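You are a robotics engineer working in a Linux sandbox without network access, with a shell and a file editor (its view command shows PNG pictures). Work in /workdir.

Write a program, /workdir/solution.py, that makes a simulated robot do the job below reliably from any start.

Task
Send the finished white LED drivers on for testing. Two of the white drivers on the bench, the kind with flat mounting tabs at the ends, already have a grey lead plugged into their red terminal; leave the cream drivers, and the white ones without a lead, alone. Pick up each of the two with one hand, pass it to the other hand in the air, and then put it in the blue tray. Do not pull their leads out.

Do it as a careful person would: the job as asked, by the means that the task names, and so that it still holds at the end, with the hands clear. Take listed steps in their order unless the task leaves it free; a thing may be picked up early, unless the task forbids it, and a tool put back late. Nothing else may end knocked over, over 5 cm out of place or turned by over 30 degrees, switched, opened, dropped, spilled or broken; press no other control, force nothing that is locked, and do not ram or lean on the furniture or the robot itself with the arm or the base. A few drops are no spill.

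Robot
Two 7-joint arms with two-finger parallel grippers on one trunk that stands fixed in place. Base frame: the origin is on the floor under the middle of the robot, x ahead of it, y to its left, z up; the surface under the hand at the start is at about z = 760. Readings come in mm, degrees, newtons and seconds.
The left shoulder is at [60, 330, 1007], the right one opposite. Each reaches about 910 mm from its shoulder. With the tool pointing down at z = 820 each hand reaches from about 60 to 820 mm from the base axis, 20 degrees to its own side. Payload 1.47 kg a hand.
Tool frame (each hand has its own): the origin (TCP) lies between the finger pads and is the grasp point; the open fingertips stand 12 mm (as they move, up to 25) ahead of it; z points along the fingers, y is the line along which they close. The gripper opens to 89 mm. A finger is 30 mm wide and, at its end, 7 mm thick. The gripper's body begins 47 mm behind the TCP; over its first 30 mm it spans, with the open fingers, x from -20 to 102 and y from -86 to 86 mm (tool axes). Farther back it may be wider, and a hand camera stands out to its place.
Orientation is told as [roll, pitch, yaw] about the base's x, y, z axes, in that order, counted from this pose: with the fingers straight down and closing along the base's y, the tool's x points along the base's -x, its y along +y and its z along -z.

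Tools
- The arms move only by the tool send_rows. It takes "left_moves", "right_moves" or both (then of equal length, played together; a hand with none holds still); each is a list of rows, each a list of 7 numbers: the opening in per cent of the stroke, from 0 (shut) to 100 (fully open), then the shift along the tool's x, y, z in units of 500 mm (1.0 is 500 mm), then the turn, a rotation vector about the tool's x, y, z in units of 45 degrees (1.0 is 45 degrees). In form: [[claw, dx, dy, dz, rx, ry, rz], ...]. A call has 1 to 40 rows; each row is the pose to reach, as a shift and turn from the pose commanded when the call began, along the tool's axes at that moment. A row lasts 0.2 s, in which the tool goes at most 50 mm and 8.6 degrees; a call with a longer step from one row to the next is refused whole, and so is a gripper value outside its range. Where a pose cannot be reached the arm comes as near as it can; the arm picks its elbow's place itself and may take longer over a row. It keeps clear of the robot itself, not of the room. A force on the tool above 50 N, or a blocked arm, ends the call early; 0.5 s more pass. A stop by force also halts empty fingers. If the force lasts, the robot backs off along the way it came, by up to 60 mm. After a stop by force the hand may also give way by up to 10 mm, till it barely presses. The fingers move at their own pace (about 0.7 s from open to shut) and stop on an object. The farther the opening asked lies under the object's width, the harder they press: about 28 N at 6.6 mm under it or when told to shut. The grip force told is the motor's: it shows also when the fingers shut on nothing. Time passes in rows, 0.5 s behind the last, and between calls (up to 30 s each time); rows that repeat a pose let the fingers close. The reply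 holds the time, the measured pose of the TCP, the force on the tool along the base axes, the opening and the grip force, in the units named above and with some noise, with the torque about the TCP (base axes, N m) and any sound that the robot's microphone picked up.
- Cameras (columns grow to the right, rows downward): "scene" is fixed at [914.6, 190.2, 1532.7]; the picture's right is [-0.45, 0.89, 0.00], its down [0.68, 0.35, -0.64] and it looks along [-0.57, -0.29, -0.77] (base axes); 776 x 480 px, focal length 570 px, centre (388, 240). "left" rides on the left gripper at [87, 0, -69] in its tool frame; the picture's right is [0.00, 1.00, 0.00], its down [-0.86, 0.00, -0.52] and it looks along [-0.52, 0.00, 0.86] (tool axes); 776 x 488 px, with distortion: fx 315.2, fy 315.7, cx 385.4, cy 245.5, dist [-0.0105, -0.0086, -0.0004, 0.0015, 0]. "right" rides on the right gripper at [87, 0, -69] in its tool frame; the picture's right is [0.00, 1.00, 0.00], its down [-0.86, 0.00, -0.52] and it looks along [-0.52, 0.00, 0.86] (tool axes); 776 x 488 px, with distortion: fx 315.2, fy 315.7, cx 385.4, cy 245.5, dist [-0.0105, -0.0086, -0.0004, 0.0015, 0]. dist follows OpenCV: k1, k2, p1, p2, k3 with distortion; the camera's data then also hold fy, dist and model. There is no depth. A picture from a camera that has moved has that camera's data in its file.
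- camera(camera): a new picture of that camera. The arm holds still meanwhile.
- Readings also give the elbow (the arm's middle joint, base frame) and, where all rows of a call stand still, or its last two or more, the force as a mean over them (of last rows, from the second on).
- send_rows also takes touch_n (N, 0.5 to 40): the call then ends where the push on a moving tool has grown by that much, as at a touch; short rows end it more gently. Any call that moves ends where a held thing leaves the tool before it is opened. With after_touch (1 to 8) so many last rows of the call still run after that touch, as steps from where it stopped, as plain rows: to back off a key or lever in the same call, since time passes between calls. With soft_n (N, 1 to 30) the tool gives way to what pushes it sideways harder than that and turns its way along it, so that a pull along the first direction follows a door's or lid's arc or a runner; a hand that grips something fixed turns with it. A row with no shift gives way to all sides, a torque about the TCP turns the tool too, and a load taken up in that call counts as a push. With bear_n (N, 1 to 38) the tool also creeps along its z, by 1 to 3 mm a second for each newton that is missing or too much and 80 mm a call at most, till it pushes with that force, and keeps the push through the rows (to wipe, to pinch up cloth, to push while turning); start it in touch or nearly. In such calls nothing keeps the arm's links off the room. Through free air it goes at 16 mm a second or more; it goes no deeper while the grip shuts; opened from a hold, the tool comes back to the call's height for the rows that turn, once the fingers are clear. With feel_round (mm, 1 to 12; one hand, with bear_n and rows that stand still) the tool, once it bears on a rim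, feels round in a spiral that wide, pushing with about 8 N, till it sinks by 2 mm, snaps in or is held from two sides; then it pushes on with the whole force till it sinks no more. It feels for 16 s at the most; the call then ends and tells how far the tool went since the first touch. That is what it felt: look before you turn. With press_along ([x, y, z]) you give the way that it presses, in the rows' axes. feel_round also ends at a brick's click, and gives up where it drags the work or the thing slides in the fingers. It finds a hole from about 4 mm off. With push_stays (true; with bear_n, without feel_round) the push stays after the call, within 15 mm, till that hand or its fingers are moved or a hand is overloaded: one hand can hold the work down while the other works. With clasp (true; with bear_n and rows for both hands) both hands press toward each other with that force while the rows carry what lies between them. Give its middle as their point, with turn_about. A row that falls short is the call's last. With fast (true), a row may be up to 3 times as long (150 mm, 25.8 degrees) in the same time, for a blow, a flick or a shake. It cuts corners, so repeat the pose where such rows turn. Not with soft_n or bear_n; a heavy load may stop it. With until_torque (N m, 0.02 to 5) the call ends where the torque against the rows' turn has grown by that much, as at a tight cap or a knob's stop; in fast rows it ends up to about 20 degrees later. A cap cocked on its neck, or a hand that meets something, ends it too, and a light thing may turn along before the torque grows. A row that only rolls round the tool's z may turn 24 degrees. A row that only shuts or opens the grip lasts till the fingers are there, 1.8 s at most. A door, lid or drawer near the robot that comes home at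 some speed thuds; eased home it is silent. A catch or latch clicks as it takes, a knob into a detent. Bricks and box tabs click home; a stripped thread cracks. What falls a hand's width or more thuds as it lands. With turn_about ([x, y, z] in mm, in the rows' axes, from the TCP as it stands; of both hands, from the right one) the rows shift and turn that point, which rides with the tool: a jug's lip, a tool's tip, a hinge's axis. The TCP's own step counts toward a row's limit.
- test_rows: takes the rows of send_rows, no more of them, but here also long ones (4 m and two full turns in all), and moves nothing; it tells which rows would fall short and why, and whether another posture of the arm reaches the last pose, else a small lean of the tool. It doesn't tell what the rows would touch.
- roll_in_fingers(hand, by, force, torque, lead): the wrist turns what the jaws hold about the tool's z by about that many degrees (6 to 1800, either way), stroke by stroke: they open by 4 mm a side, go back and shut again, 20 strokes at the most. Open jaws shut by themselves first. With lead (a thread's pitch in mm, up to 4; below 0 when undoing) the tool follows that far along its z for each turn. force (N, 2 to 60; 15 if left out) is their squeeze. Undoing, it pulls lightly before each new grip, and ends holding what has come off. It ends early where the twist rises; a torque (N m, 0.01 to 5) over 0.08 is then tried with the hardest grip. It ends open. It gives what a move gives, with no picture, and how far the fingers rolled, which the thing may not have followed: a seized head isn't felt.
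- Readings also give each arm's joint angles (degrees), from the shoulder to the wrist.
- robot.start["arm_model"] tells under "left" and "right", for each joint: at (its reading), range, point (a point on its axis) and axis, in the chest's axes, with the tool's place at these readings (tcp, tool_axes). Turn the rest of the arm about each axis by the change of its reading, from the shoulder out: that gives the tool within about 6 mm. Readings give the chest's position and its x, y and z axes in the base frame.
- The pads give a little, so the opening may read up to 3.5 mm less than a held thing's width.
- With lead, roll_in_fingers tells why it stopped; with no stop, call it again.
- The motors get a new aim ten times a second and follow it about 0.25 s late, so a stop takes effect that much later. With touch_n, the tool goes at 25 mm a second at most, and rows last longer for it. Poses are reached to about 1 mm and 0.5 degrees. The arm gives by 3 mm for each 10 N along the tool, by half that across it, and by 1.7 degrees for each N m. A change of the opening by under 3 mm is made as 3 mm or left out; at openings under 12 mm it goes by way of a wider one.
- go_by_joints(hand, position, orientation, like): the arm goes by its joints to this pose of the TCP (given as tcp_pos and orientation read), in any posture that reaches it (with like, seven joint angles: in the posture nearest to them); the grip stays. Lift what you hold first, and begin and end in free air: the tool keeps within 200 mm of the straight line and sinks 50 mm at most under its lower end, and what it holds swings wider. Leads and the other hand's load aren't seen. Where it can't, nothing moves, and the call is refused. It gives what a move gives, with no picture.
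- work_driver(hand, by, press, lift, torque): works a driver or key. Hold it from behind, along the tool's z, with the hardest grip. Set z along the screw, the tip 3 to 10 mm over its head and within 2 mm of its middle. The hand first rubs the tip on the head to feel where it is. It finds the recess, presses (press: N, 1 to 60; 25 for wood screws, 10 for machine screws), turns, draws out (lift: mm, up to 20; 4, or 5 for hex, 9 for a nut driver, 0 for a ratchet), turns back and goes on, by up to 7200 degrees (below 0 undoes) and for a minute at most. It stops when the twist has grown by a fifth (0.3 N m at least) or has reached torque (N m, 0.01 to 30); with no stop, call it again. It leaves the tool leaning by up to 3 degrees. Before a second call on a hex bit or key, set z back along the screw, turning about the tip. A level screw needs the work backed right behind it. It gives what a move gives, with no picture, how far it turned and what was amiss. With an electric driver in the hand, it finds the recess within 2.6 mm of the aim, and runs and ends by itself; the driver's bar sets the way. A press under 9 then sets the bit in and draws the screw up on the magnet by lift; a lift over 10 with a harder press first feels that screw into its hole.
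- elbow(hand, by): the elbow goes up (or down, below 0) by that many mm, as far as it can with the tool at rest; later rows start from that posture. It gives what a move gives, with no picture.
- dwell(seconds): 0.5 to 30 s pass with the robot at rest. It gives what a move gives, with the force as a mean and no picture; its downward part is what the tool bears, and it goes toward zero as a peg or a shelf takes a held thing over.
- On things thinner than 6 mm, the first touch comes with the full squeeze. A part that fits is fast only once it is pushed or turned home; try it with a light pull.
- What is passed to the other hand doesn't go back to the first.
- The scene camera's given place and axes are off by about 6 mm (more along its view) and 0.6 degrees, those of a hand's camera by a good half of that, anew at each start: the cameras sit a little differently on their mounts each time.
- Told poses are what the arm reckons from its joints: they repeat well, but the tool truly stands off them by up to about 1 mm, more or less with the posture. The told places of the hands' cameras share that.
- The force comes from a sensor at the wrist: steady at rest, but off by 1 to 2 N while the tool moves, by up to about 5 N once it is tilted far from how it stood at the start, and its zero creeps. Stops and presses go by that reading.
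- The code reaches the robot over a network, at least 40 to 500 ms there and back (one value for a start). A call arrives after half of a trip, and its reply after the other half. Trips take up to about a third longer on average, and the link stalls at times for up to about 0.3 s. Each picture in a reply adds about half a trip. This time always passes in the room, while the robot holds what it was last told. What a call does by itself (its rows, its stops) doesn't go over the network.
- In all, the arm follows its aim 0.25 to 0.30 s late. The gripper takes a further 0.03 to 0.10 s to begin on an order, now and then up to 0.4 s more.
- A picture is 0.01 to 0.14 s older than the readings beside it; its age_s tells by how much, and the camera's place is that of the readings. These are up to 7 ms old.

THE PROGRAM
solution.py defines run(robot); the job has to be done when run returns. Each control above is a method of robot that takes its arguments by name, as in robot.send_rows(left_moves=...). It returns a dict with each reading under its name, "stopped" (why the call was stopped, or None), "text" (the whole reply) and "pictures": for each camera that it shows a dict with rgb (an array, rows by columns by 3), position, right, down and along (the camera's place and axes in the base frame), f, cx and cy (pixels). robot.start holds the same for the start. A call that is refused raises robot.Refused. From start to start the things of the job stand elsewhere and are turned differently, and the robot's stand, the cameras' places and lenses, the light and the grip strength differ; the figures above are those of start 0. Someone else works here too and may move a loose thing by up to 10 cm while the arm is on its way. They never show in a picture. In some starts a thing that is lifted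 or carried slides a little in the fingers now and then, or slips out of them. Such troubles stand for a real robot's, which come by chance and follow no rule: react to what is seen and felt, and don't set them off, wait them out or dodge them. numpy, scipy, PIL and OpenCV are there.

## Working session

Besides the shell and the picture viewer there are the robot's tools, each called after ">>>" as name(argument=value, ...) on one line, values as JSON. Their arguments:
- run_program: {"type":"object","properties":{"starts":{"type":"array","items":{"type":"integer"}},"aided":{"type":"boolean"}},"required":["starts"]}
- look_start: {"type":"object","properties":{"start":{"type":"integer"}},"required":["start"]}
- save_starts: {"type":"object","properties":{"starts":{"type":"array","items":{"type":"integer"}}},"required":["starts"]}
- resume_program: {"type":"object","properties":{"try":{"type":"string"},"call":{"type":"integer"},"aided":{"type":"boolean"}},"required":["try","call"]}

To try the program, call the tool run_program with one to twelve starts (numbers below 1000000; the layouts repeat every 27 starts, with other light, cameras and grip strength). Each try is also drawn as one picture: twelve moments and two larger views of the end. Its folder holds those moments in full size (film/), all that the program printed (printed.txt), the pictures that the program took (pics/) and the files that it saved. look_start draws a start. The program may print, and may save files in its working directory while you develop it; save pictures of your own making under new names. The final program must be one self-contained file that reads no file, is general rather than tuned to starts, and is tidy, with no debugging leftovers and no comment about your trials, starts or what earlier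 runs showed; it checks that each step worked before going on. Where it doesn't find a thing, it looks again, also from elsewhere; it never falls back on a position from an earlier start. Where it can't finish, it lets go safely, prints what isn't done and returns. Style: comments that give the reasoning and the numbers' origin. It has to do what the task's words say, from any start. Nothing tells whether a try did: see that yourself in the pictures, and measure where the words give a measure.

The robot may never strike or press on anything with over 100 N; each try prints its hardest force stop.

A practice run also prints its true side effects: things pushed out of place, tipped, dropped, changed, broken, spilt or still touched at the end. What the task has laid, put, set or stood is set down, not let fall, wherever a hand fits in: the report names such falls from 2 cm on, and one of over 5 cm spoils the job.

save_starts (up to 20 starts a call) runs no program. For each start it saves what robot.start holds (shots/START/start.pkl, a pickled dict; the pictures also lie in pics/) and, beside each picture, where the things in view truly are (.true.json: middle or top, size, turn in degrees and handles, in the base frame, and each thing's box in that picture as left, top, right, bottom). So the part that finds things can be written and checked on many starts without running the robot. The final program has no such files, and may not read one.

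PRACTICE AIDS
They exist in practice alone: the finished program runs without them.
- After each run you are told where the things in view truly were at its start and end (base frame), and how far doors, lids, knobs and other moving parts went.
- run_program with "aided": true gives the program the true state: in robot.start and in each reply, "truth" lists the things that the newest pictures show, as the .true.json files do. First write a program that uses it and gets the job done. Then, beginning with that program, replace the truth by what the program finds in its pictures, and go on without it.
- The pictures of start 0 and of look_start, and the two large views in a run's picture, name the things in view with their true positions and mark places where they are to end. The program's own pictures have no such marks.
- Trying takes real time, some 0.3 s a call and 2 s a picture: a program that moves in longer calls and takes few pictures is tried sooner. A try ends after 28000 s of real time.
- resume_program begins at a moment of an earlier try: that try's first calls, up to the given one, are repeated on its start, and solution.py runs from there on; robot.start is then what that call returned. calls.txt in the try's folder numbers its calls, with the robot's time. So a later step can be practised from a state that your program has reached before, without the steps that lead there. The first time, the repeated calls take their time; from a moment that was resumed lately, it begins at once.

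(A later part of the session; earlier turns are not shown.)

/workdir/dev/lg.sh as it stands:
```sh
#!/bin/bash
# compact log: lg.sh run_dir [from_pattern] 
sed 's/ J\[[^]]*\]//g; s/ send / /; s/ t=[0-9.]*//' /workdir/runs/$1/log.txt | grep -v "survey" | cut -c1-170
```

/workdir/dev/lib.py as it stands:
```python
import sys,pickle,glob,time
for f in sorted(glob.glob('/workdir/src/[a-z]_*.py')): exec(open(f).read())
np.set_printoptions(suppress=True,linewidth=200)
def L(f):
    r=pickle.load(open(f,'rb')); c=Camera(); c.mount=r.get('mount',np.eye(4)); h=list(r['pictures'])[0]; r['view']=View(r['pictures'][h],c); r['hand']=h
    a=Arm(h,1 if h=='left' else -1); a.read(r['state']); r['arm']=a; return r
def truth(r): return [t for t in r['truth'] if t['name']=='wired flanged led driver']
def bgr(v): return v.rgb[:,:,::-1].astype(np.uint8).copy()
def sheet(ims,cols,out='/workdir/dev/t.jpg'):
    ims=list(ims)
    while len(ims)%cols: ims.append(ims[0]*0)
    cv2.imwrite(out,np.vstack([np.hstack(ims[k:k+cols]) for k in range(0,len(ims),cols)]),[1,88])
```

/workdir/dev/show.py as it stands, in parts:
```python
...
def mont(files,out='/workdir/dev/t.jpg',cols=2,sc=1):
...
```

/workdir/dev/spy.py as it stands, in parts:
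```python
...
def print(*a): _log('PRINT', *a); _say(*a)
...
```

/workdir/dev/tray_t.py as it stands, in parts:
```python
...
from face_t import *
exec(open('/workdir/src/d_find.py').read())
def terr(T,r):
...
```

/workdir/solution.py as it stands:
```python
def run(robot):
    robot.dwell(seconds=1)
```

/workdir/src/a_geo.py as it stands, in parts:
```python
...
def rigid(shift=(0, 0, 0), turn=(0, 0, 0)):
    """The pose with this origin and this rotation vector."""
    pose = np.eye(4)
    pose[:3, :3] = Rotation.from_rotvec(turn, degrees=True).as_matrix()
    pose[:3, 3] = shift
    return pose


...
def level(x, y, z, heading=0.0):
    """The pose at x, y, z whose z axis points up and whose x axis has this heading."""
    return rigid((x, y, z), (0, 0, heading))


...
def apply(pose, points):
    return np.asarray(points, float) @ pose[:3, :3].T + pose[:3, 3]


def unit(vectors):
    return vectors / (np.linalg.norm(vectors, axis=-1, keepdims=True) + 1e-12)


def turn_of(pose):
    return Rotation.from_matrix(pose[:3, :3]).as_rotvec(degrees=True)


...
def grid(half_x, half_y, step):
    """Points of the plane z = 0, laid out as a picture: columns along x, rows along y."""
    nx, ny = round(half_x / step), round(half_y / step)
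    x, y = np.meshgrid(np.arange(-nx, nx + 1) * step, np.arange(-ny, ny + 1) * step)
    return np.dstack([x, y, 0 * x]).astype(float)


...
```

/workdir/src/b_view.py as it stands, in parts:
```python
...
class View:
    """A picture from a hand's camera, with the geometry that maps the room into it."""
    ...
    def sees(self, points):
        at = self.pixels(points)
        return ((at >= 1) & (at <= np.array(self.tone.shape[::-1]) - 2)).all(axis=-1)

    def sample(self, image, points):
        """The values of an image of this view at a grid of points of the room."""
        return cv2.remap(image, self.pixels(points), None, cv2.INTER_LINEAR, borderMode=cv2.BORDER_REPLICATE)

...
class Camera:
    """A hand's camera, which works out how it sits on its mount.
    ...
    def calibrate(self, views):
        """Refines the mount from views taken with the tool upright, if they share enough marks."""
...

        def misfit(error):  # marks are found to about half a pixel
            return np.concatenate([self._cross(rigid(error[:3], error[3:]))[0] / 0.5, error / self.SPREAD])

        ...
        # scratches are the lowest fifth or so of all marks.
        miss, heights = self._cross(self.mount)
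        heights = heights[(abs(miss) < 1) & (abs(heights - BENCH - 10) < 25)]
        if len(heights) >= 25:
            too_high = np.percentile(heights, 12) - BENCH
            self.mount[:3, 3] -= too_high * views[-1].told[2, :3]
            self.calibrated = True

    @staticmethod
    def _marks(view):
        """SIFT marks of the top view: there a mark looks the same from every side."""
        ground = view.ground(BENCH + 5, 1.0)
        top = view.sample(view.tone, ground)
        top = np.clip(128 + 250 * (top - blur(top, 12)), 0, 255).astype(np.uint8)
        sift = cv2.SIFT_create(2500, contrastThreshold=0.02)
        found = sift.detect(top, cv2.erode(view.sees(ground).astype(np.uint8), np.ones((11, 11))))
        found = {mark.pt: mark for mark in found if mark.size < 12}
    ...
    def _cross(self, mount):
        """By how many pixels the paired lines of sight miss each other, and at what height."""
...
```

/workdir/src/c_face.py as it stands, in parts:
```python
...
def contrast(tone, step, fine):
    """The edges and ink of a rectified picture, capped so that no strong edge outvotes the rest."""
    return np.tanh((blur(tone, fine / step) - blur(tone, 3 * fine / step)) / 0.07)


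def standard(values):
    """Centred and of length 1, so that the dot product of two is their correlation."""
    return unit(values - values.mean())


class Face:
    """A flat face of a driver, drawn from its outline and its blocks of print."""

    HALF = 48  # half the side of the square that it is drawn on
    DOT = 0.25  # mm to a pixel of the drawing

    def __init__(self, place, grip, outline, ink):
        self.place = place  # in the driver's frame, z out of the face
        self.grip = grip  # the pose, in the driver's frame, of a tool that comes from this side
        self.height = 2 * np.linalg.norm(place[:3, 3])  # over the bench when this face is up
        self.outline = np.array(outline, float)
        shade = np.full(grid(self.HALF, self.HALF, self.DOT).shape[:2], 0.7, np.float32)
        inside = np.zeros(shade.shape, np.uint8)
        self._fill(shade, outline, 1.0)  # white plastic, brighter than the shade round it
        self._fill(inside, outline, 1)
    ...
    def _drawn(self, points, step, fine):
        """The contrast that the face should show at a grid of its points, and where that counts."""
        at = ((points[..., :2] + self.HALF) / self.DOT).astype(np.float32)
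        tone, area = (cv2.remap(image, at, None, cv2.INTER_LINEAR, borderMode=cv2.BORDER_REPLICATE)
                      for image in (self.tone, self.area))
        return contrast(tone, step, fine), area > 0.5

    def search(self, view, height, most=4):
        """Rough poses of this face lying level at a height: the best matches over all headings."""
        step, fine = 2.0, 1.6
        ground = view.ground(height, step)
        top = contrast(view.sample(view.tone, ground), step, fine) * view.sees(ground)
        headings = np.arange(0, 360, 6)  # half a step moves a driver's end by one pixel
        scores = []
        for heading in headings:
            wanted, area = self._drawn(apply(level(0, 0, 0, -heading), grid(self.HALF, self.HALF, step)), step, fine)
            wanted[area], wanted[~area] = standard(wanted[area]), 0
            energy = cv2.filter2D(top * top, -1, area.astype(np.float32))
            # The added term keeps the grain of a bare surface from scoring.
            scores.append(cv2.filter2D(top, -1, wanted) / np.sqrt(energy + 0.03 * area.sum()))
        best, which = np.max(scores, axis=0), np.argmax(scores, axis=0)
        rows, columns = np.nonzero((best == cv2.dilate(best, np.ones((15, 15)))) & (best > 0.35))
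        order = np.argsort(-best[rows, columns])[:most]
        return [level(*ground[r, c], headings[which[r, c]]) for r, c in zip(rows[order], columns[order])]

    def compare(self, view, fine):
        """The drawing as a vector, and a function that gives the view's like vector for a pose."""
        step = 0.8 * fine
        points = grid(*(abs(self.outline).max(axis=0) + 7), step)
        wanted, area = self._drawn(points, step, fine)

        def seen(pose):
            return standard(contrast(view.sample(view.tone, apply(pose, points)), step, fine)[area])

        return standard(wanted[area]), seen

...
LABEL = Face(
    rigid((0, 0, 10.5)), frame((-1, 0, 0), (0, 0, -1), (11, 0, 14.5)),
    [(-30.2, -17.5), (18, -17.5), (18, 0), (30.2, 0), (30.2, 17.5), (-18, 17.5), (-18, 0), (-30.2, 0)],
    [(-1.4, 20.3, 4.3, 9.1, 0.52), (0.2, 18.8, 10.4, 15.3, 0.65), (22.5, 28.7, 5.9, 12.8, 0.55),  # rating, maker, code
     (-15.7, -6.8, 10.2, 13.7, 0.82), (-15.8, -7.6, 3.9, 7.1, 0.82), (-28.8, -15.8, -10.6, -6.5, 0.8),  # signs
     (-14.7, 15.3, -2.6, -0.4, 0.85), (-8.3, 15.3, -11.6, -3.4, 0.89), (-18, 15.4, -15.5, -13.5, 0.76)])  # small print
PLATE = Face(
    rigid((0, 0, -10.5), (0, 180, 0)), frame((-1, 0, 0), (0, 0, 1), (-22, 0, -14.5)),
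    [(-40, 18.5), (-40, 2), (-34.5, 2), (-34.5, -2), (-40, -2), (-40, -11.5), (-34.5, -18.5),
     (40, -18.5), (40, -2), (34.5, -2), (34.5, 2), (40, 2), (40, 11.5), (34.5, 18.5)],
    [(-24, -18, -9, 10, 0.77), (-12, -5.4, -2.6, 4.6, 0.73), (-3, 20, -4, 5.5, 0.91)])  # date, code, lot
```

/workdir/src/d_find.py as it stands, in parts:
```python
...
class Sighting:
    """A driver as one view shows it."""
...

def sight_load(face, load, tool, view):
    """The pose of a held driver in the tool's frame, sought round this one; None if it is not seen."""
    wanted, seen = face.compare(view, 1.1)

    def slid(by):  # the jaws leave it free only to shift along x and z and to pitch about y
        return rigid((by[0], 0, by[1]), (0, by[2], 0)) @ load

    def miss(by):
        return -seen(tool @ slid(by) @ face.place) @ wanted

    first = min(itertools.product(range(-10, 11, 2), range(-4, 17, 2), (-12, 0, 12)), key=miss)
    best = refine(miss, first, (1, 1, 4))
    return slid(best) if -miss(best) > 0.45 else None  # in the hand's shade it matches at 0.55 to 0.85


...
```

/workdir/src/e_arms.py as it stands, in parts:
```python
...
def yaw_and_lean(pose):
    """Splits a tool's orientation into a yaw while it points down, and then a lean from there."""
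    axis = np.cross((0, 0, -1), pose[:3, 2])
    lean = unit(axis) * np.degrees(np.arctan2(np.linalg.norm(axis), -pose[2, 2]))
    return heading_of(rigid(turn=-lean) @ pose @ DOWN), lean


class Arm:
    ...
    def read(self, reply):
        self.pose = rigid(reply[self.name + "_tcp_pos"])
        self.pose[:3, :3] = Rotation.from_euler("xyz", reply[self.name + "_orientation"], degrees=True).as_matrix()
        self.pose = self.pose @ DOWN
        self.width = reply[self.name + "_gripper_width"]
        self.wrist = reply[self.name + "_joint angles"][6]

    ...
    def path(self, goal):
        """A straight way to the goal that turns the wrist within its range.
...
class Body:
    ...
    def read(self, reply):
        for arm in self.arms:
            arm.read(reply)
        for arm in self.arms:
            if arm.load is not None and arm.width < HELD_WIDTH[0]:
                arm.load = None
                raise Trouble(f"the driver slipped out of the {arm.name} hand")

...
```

>>> resume_program(try="017_start4", call=81)

```text
start 4: the program ran to its end; ended at 135 s after 1 calls; force stops 0; side effects: none; picture: runs/020_start4/film.png
truly, at the start (base frame, mm): wired flanged led driver middle [505.0, 127.0, 770.0], turned -137.0 degrees; tray wired top [514.0, -341.0, 763.0], turned -99.0 degrees; wired flanged led driver middle [582.0, 222.0, 770.0], turned 147.0 degrees; terminal release button middle [493.0, 153.0, 775.0], slid to -0.0 (shut 0.0, open 2.0); output lead middle [502.0, 166.0, 772.0], turned -137.0 degrees; lead cable middle [522.0, 195.0, 772.0], turned to 1.6 degrees (shut 0.0, open 75.0); lead plug middle [512.0, 86.0, 769.0], turned to -1.4 degrees (shut 0.0, open 75.0); lead plug middle [542.0, 144.0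, 764.0], turned to -0.9 degrees (shut 0.0, open 75.0); lead cable middle [498.0, 74.0, 762.0], turned to -0.6 degrees (shut 0.0, open 75.0); lead plug middle [451.0, 51.0, 764.0], turned to -0.7 degrees (shut 0.0, open 75.0); lead plug middle [503.0, 64.0, 766.0], turned to -0.2 degrees (shut 0.0, open 75.0); output lead middle [536.0, 88.0, 762.0], turned -68.0 degrees; lead cable middle [561.0, 105.0, 767.0], turned to -1.2 degrees (shut 0.0, open 75.0); lead cable middle [549.0, 90.0, 765.0], turned to -0.2 degrees (shut 0.0, open 75.0); lead plug middle [551.0, 238.0, 766.0], turned to 0.4 degrees (shut 0.0, open 75.0); lead plug middle [532.0, 55.0, 768.0], turned to -0.5 degrees (shut 0.0, open 75.0)
truly, at the end (base frame, mm): wired flanged led driver middle [567.0, -90.0, 770.0], turned -91.0 degrees; tray wired top [514.0, -341.0, 763.0], turned -99.0 degrees; wired flanged led driver middle [582.0, 222.0, 770.0], turned 147.0 degrees; terminal release button middle [541.0, -81.0, 775.0], slid to -0.0 (shut 0.0, open 2.0); output lead middle [538.0, -65.0, 772.0], turned -91.0 degrees; lead cable middle [531.0, -31.0, 772.0], turned to 1.5 degrees (shut 0.0, open 75.0); lead plug middle [596.0, -10.0, 765.0], turned to -0.8 degrees (shut 0.0, open 75.0); lead plug middle [520.0, 21.0, 766.0], turned to 0.5 degrees (shut 0.0, open 75.0); lead plug middle [636.0, -5.0, 764.0], turned to -0.1 degrees (shut 0.0, open 75.0); lead cable middle [642.0, 16.0, 768.0], turned to -0.8 degrees (shut 0.0, open 75.0); lead plug middle [531.0, 55.0, 768.0], turned to -0.5 degrees (shut 0.0, open 75.0); lead plug middle [503.0, 64.0, 766.0], turned to -0.2 degrees (shut 0.0, open 75.0); lead plug middle [549.0, 76.0, 764.0], turned to 0.0 degrees (shut 0.0, open 75.0);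 output lead middle [675.0, 37.0, 764.0], turned -58.0 degrees; lead cable middle [666.0, 39.0, 763.0], turned to -0.1 degrees (shut 0.0, open 75.0); lead cable middle [498.0, 74.0, 762.0], turned to -0.6 degrees (shut 0.0, open 75.0)
truly, parts that move: terminal release button slides from 0 (shut) to 2 (open) mm: -0 at the start, -0 to -0 on the way, -0 at the end; lead cable turns from 0 (shut) to 75 (open) degrees: 1.6 at the start, 1.5 to 1.6 on the way, 1.5 at the end; lead plug turns from 0 (shut) to 75 (open) degrees: -1.4 at the start, -1.4 to -1.4 on the way, -1.4 at the end; lead plug turns from 0 (shut) to 75 (open) degrees: -0.9 at the start, -0.9 to 0.1 on the way, 0.1 at the end; lead cable turns from 0 (shut) to 75 (open) degrees: -0.6 at the start, -0.6 to -0.6 on the way, -0.6 at the end; lead plug turns from 0 (shut) to 75 (open) degrees: -0.7 at the start, -0.7 to -0.6 on the way, -0.6 at the end; lead plug turns from 0 (shut) to 75 (open) degrees: -0.2 at the start, -0.2 to -0.2 on the way, -0.2 at the end; lead cable turns from 0 (shut) to 75 (open) degrees: -1.2 at the start, -1.2 to -1.2 on the way, -1.2 at the end
```

```bash
cd /workdir; python3 - <<'E'
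def sub(path, old, new):
    s=open(path).read(); assert s.count(old)==1,(path,old,s.count(old)); open(path,'w').write(s.replace(old,new))
s=open('src/b_view.py').read()
a=s.index('        def misfit(error)'); b=s.index('    @staticmethod')
s=s[:a]+'''        # Upright views cannot tell how high the camera sits, so that is left out of the fit.
        up = views[-1].told[2, :3]

        def mount(error):
            return rigid(error[:3] - up * (up @ error[:3]), error[3:])

        def misfit(error):  # marks are found to about half a pixel
            return np.concatenate([self._cross(mount(error))[0] / 0.5, error / self.SPREAD])

        error = np.zeros(6)
        for scale in (8.0, 1.5):  # lenient at first, then hard on false matches
            error = least_squares(misfit, error, bounds=(-5 * self.SPREAD, 5 * self.SPREAD),
                                  loss="cauchy", f_scale=scale, x_scale=self.SPREAD).x

        # The bench tells the height: its stains and scratches are the lowest fifth or so of all marks.
        miss, heights = self._cross(mount(error))
        heights = heights[(abs(miss) < 1) & (abs(heights - BENCH - 10) < 25)]
        if len(heights) >= 25:
            self.mount = rigid(up * (BENCH - np.percentile(heights, 12))) @ mount(error)
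            self.calibrated = True

'''+s[b:]
open('src/b_view.py','w').write(s)
E
cat > dev/t1.py <<'E'
exec(open('/workdir/dev/lib.py').read())
for run in sorted(glob.glob('runs/01[1-7]_*')):
  s=run[5:]
  for h,ids in (('l',(0,2,4,6)),('r',(1,3,5,7))):
    c=Camera(); vs=[View(L(f'{run}/{i:02d}_{h}.pkl')['pictures']['left' if h=='l' else 'right'],c) for i in ids]
    c.calibrate(vs); s+=f' | {int(c.calibrated)} {c.mount[:3,3].round(1)}{turn_of(c.mount).round(2)}'
  print(s)
E
python3 dev/t1.py
```

```text
011_start3 | 1 [-2.1 -3.   4.8][ 0.    0.05 -0.  ] | 1 [1.4 1.  5. ][-0.16 -0.11 -0.06]
012_start12 | 1 [-3.3  2.5  1. ][-0.13 -0.25 -0.4 ] | 1 [ 1.8  0.6 -0.9][0.13 0.11 0.05]
012_start7 | 1 [-1.  -0.8  0.1][-0.52  0.17  0.01] | 1 [ 3.   1.7 -2.6][-0.35  0.18  0.04]
013_start4 | 1 [-2.3 -3.1  0.7][-0.09  0.2   0.07] | 1 [ 2.3  2.8 -5.7][-0.06  0.58 -0.6 ]
013_start7 | 1 [-1.  -0.7  0.2][-0.51  0.16  0.  ] | 1 [ 3.   1.7 -1.5][-0.33  0.18  0.01]
014_start1 | 1 [-1.5  4.7  0.2][ 0.15 -0.15  0.23] | 1 [ 0.6 -1.2  7.9][-0.01  0.28  0.38]
014_start2 | 1 [ 4.5  1.9 -6.1][-0.09  0.15 -0.08] | 1 [-1.4 -0.2 -2.3][-0.24  0.28 -0.02]
014_start3 | 1 [-2.  -2.4  4.3][0.09 0.   0.01] | 1 [1.4 0.7 6.1][-0.19 -0.11 -0.07]
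014_start4 | 1 [-2.4 -2.7  0.1][-0.04  0.22  0.04] | 1 [ 2.1  2.9 -5.6][-0.04  0.6  -0.54]
015_start1 | 1 [-1.7  4.3  0.6][ 0.1  -0.13  0.23] | 1 [ 0.1 -1.2  7.5][0.01 0.38 0.29]
015_start4 | 1 [-2.4 -2.7  0.3][-0.05  0.21  0.07] | 1 [ 2.2  3.  -5.7][-0.03  0.59 -0.6 ]
016_start4 | 1 [-2.4 -2.9  0.4][-0.05  0.2   0.11] | 1 [ 2.   3.1 -6.1][-0.01  0.62 -0.61]
017_start12 | 1 [-3.5  2.4  0.6][-0.16 -0.23 -0.37] | 1 [ 1.7  0.4 -1. ][0.12 0.12 0.05]
017_start4 | 1 [-2.4 -3.   0.7][-0.07  0.21  0.08] | 1 [ 2.2  2.8 -5.1][-0.05  0.59 -0.58]
017_start7 | 1 [-0.8 -1.   0.6][-0.53  0.14  0.02] | 1 [ 2.8  1.5 -2.8][-0.35  0.29 -0.2 ]
```

```bash
cd /workdir; for r in 017_start12 017_start4 016_start4 014_start1; do echo == $r; dev/lg.sh $r | grep -B1 -A3 "left the tool" | grep "left the\|seen" | cut -c1-100| sed 's/ F\[.*//; s/ m 0.*err/ err/'; done
```

```text
== 017_start12
#36 pick l[433.1,142.1,917.7][-0,0,133] w30.1
#241 pick l[436.4,-20.6,912.7][7,11,-179] w30.1
#252 pick l[437.4,-30.7,949.8][5,11,-170] w30.4
     seen LABEL [531.5, -107.1, 769.4] hd -177 tilt 3 err [0.5, -1.1, -0.6]
== 017_start4
#83 pick l[557.7,-89.2,875.5][-0,-0,180] w30.0
#176 pick l[498,-18.5,870.8][8,10,-180] w30.4
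== 016_start4
#66 pick>rise l[589,232.5,909.8][0,-0,58] w29.6
     seen LABEL [581.5, 226.0, 769.5] hd 57 tilt 3 err [1.5, 2.0, -0.5]
#76 pick>rise l[587.3,235.3,893.5][0,-0,57] w0.0
     seen LABEL [582.8, 226.0, 769.7] hd 57 tilt 3 err [1.8, 2.0, -0.3]
#86 pick>rise l[588.8,235.3,949.4][-0,-0,57] w30.0
     seen LABEL [514.6, 332.0, 770.5] hd 29 tilt 4 err [1.6, 1.0, 0.5]
#97 pick>rise l[523.9,337.3,944.1][-0,-0,31] w0.0
     seen LABEL [530.7, 355.3, 771.6] hd 16 tilt 6 err [1.7, 1.3, 1.6]
== 014_start1
#136 pick>rise l[637.9,232.4,909.7][-0,0,57] w30.4
#178 pick>rise r[605.7,-296.7,935.5][-24,0,-174] w30.1
```

```bash
cd /workdir; python3 -c "
import sys; sys.path.insert(0,'dev'); from show import mont
mont(['runs/014_start1/51_r.pkl','runs/014_start1/52_r.pkl','runs/014_start1/42_r.pkl','runs/014_start2/15_r.pkl','runs/014_start2/17_r.pkl','runs/014_start2/35_r.pkl'],cols=3,sc=0.8)"; dev/lg.sh 014_start1 | grep -B4 "pic 52_r" | cut -c1-120; dev/lg.sh 014_start2 | grep -B4 "pic 17_r" | cut -c1-120
```

```text
#200 pick>park l[400.2,400.2,1000][0,0,-180] w88.3 F[-0,-0,0] 
#201 pick>hover r[526.4,-275.2,964.1][-3,16,-103] w44.3 F[0,-0,0] 
#202 pick>hover r[531.8,-339.1,950.7][-31,-4,171] w44.3 F[1,-1,-0] 
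#203 pick>hover r[531.2,-339.7,896][-31,-4,171] w44.3 F[1,-1,-0] 
#204 pic 52_r pick>hover>look_again
     seen LABEL [582.2, 224.2, 768.9] hd 58 tilt 1 m 0.92 lead 0.11 err [0.2, 2.2, -1.1]
     seen LABEL [489.6, -104.3, 776.2] hd -31 tilt 5 m 0.81 lead 0.15 err [3.6, 3.7, -4.8]
#63 pick>hover r[497.7,-110.6,949.8][0,0,-31] w44.8 F[0,0,0] 
#64 pick>hover r[498.2,-110.2,898.8][0,0,-31] w44.8 F[0,0,0] 
#65 pic 17_r pick>hover>look_again
```

View /workdir/dev/t.jpg

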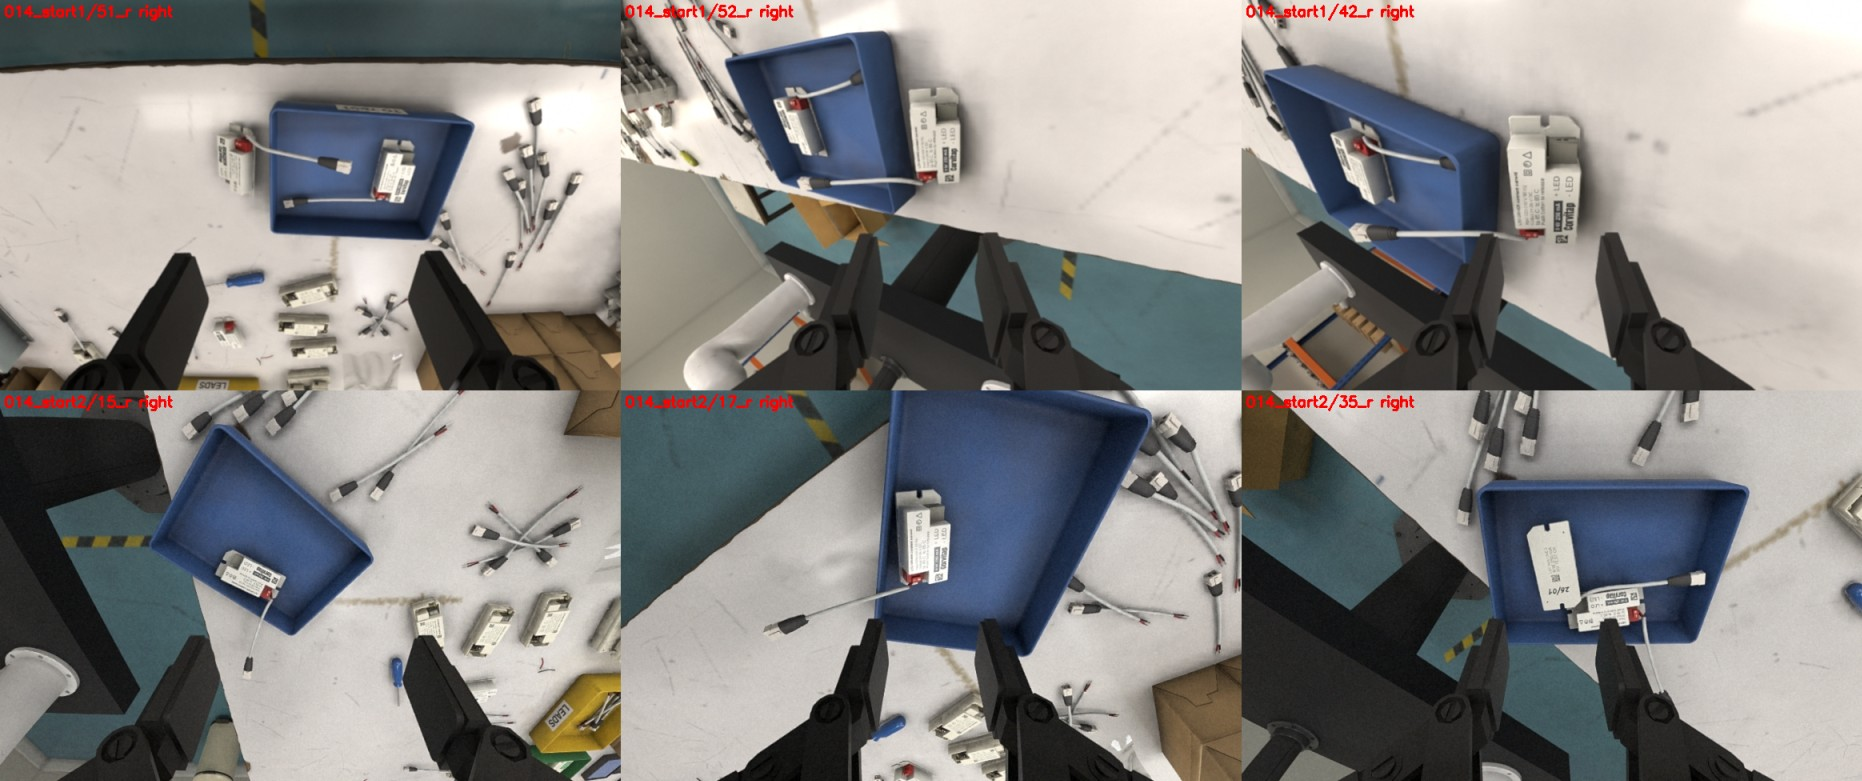

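```bash
cd /workdir; python3 - <<'E'
def sub(path, old, new):
    s=open(path).read(); assert s.count(old)==1,(path,old,s.count(old)); open(path,'w').write(s.replace(old,new))
s=open('src/c_face.py').read()
a=s.index('    def search(self'); b=s.index('    def compare(self')
s=s[:a]+'''    def _stencil(self, points):
        """A function that scores this face at every place of a rough picture, as drawn at these points."""
        wanted, area = self._drawn(points, *self.ROUGH)
        wanted[area], wanted[~area] = standard(wanted[area]), 0
        area, grain = area.astype(np.float32), 0.03 * area.sum()  # keeps a bare surface from scoring
        return lambda top: cv2.filter2D(top, -1, wanted) / np.sqrt(cv2.filter2D(top * top, -1, area) + grain)

    def _rough(self, view, points):
        return contrast(view.sample(view.tone, points), *self.ROUGH) * view.sees(points)

    def search(self, view, height, most=4):
        """Rough poses of this face lying level at a height: the best matches over all headings."""
        ground, square = view.ground(height, self.ROUGH[0]), grid(self.HALF, self.HALF, self.ROUGH[0])
        top = self._rough(view, ground)
        headings = np.arange(0, 360, 6)  # half a step moves a driver's end by one pixel
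        scores = [self._stencil(apply(level(0, 0, 0, -heading), square))(top) for heading in headings]
        best, which = np.max(scores, axis=0), np.argmax(scores, axis=0)
        rows, columns = np.nonzero((best == cv2.dilate(best, np.ones((15, 15)))) & (best > 0.35))
        order = np.argsort(-best[rows, columns])[:most]
        return [level(*ground[r, c], headings[which[r, c]]) for r, c in zip(rows[order], columns[order])]

    def shifted(self, poses, view):
        """For each pose that shows this face to the view: its best score within 20 mm, and the pose there."""
        half = abs(self.outline).max(axis=0) + 4
        stencil, points = self._stencil(grid(*half, self.ROUGH[0])), grid(*half + 20, self.ROUGH[0])
        near = (abs(points) <= 20).all(axis=2)
        for pose in poses:
            if unit(view.pose[:3, 3] - pose[:3, 3]) @ pose[:3, 2] > 0.4:  # at a flatter angle print blurs
                scores = stencil(self._rough(view, apply(pose, points)))[near]
                yield scores.max(), pose @ rigid(points[near][scores.argmax()])

'''+s[b:]
s=s.replace('''    DOT = 0.25  # mm to a pixel of the drawing
''','''    DOT = 0.25  # mm to a pixel of the drawing
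    ROUGH = (2.0, 1.6)  # mm to a pixel, and of blur, for searching
''')
open('src/c_face.py','w').write(s)
sub('src/d_find.py','def sight_load(','''def sight_tilted(view, point, headings, mark=(0, 0, 0)):
    """The best sighting of a driver in any attitude, with this mark of its own frame near a point.

    The stiff lead cannot point into the bench, so the driver can only be rolled lead upward.
    """
    turns = [level(0, 0, 0, heading) @ rigid(turn=(0, pitch, 0)) @ rigid(turn=(-roll, 0, 0))
             for heading in headings for pitch in (-22, 0, 22) for roll in range(0, 181, 18)]
    poses = [rigid(point) @ turn @ rigid(-np.array(mark)) for turn in turns]
    tries = [(score, face, rough) for face in (LABEL, PLATE)
             for score, rough in face.shifted([pose @ face.place for pose in poses], view)]
    best = sorted(tries, key=lambda t: -t[0])[:5]
    return max((Sighting(face, rough, view) for _, face, rough in best), key=lambda s: s.match, default=None)


def sight_load(''')
E
cat >> dev/lib.py <<'E'

def true_poses(r):
    out=[]
    for t in truth(r):
        c=np.array(t['centre'],float); P={}
        for n in ('terminal release button','output lead'):
            q=[np.array(u['centre'],float) for u in r['truth'] if u['name']==n and np.linalg.norm(np.array(u['centre'])-c)<45]
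            if q: P[n]=min(q,key=lambda p:np.linalg.norm(p-c))-c
        R=None
        if len(P)==2:
            R=Rotation.align_vectors([P['terminal release button'],P['output lead']],[(27.3,-9,5),(30.3,-24.5,2)])[0].as_matrix()
        out.append((c,R))
    return out
E
cat > dev/t2.py <<'E'
exec(open('/workdir/dev/lib.py').read())
for f in sorted(glob.glob('runs/014*/*.pkl')+glob.glob('runs/012_start7/*.pkl')):
    r=L(f)
    if 'look_again' not in r['where']: continue
    v=r['view']
    for c,R in true_poses(r):
        if np.linalg.norm(c[:2]-r['arm'].pose[:2,3])>70: continue
        t=[t for t in truth(r) if np.allclose(t['centre'],c)][0]
        if c[2]<772 and 'start7' not in f or 773<=c[2]<=774: continue
        hd=yaw_and_lean(r['arm'].pose)[0]; t0=time.time()
        s=sight_tilted(v,c+(8,-6,5),hd+np.arange(-24,25,8))
        ang=None if R is None else round(np.linalg.norm(turn_of(np.linalg.inv(R)@s.pose[:3,:3])))
        print(f[5:-4],'z',c[2],'true tilt',None if R is None else round(np.degrees(np.arccos(abs(R[2,2])))),'LP'[s.face is PLATE],f'tilt {s.tilt:.0f} m {s.match:.2f} lead {s.lead:.2f}',(s.centre-c).round(),'ang',ang,round(time.time()-t0,1))
E
python3 dev/t2.py
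```

```text
012_start7/08_l z 770.0 true tilt 0 L tilt 4 m 0.91 lead 0.21 [-2. -0.  0.] ang 3 0.8
012_start7/09_l z 770.0 true tilt 0 L tilt 4 m 0.85 lead 0.21 [-1. -2.  2.] ang 4 0.6
012_start7/10_l z 770.0 true tilt 1 L tilt 3 m 0.90 lead 0.17 [-1. -1.  0.] ang 3 0.8
012_start7/11_l z 770.0 true tilt 1 L tilt 4 m 0.90 lead 0.17 [-1. -1.  1.] ang 4 0.7
012_start7/12_l z 770.0 true tilt 1 L tilt 4 m 0.85 lead 0.19 [-1. -2.  2.] ang 4 0.6
012_start7/16_l z 770.0 true tilt 1 L tilt 3 m 0.80 lead 0.17 [-2. -2. -1.] ang 3 0.7
012_start7/17_l z 770.0 true tilt 1 L tilt 2 m 0.87 lead 0.18 [-1. -1. -1.] ang 3 0.8
012_start7/18_l z 770.0 true tilt 1 L tilt 2 m 0.79 lead 0.10 [-2. -1. -1.] ang 3 0.5
014_start1/16_r z 779.0 true tilt 10 P tilt 15 m 0.91 lead 0.20 [-0. -2.  2.] ang 7 0.8
014_start1/17_r z 779.0 true tilt 10 P tilt 14 m 0.86 lead 0.02 [-0. -3.  2.] ang 7 0.7
014_start1/26_r z 779.0 true tilt 19 L tilt 15 m 0.86 lead 0.19 [ 1. -0. -3.] ang 5 0.8
014_start1/27_r z 779.0 true tilt 19 L tilt 15 m 0.87 lead 0.25 [ 1. -0. -2.] ang 6 0.7
014_start1/41_r z 778.0 true tilt 22 L tilt 27 m 0.87 lead 0.30 [-2. -0. -2.] ang 7 0.7
014_start1/42_r z 778.0 true tilt 22 L tilt 24 m 0.81 lead 0.33 [-0. -1. -0.] ang 3 0.7
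014_start1/52_r z 778.0 true tilt 25 L tilt 31 m 0.84 lead 0.35 [-2. -0. -1.] ang 6 0.8
014_start1/62_r z 778.0 true tilt 25 L tilt 31 m 0.85 lead 0.35 [-2. -0. -1.] ang 6 0.8
014_start1/72_r z 778.0 true tilt 25 L tilt 32 m 0.84 lead 0.35 [-2.  0. -1.] ang 7 0.8
014_start2/17_r z 781.0 true tilt 25 L tilt 8 m 0.65 lead 0.00 [  7.  -0. -10.] ang 17 0.5
014_start2/21_r z 781.0 true tilt 25 L tilt 9 m 0.67 lead 0.00 [  6.  -0. -10.] ang 16 0.5
014_start2/25_r z 781.0 true tilt 25 L tilt 8 m 0.65 lead 0.00 [  7.  -0. -10.] ang 18 0.5
014_start2/29_r z 781.0 true tilt 25 L tilt 10 m 0.68 lead 0.23 [ 6. -1. -9.] ang 16 0.6
014_start2/35_r z 778.0 true tilt 14 P tilt 11 m 0.91 lead 0.45 [-1. -1. -1.] ang 7 0.8
014_start3/22_r z 779.0 true tilt 18 L tilt 17 m 0.87 lead 0.10 [-2.  0. -2.] ang 3 0.7
014_start3/23_r z 779.0 true tilt 18 L tilt 17 m 0.85 lead 0.14 [-2.  0. -3.] ang 3 0.6
014_start3/24_r z 777.0 true tilt 12 L tilt 6 m 0.89 lead 0.33 [ 1. -2.  1.] ang 6 0.7
014_start3/25_r z 777.0 true tilt 12 L tilt 7 m 0.86 lead 0.35 [-3. -1. -6.] ang 8 0.7
014_start3/26_r z 777.0 true tilt 12 L tilt 7 m 0.86 lead 0.14 [-2. -1. -4.] ang 7 0.6
014_start4/22_r z 777.0 true tilt 6 P tilt 9 m 0.88 lead 0.38 [1. 1. 4.] ang 6 0.7
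014_start4/23_r z 777.0 true tilt 6 P tilt 9 m 0.87 lead 0.03 [0. 1. 2.] ang 5 0.7
```

```bash
cd /workdir; cat build.sh; wc -l src/*.py
```

```text
#!/bin/bash
# ./build.sh [dev files appended...]
cd /workdir; cat src/[a-z]_*.py "$@" > solution.py; python3 -c "import ast;ast.parse(open('/workdir/solution.py').read())" && wc -l solution.py
   82 src/a_geo.py
  129 src/b_view.py
  125 src/c_face.py
  188 src/d_find.py
  138 src/e_arms.py
  358 src/f_job.py
 1020 total
```

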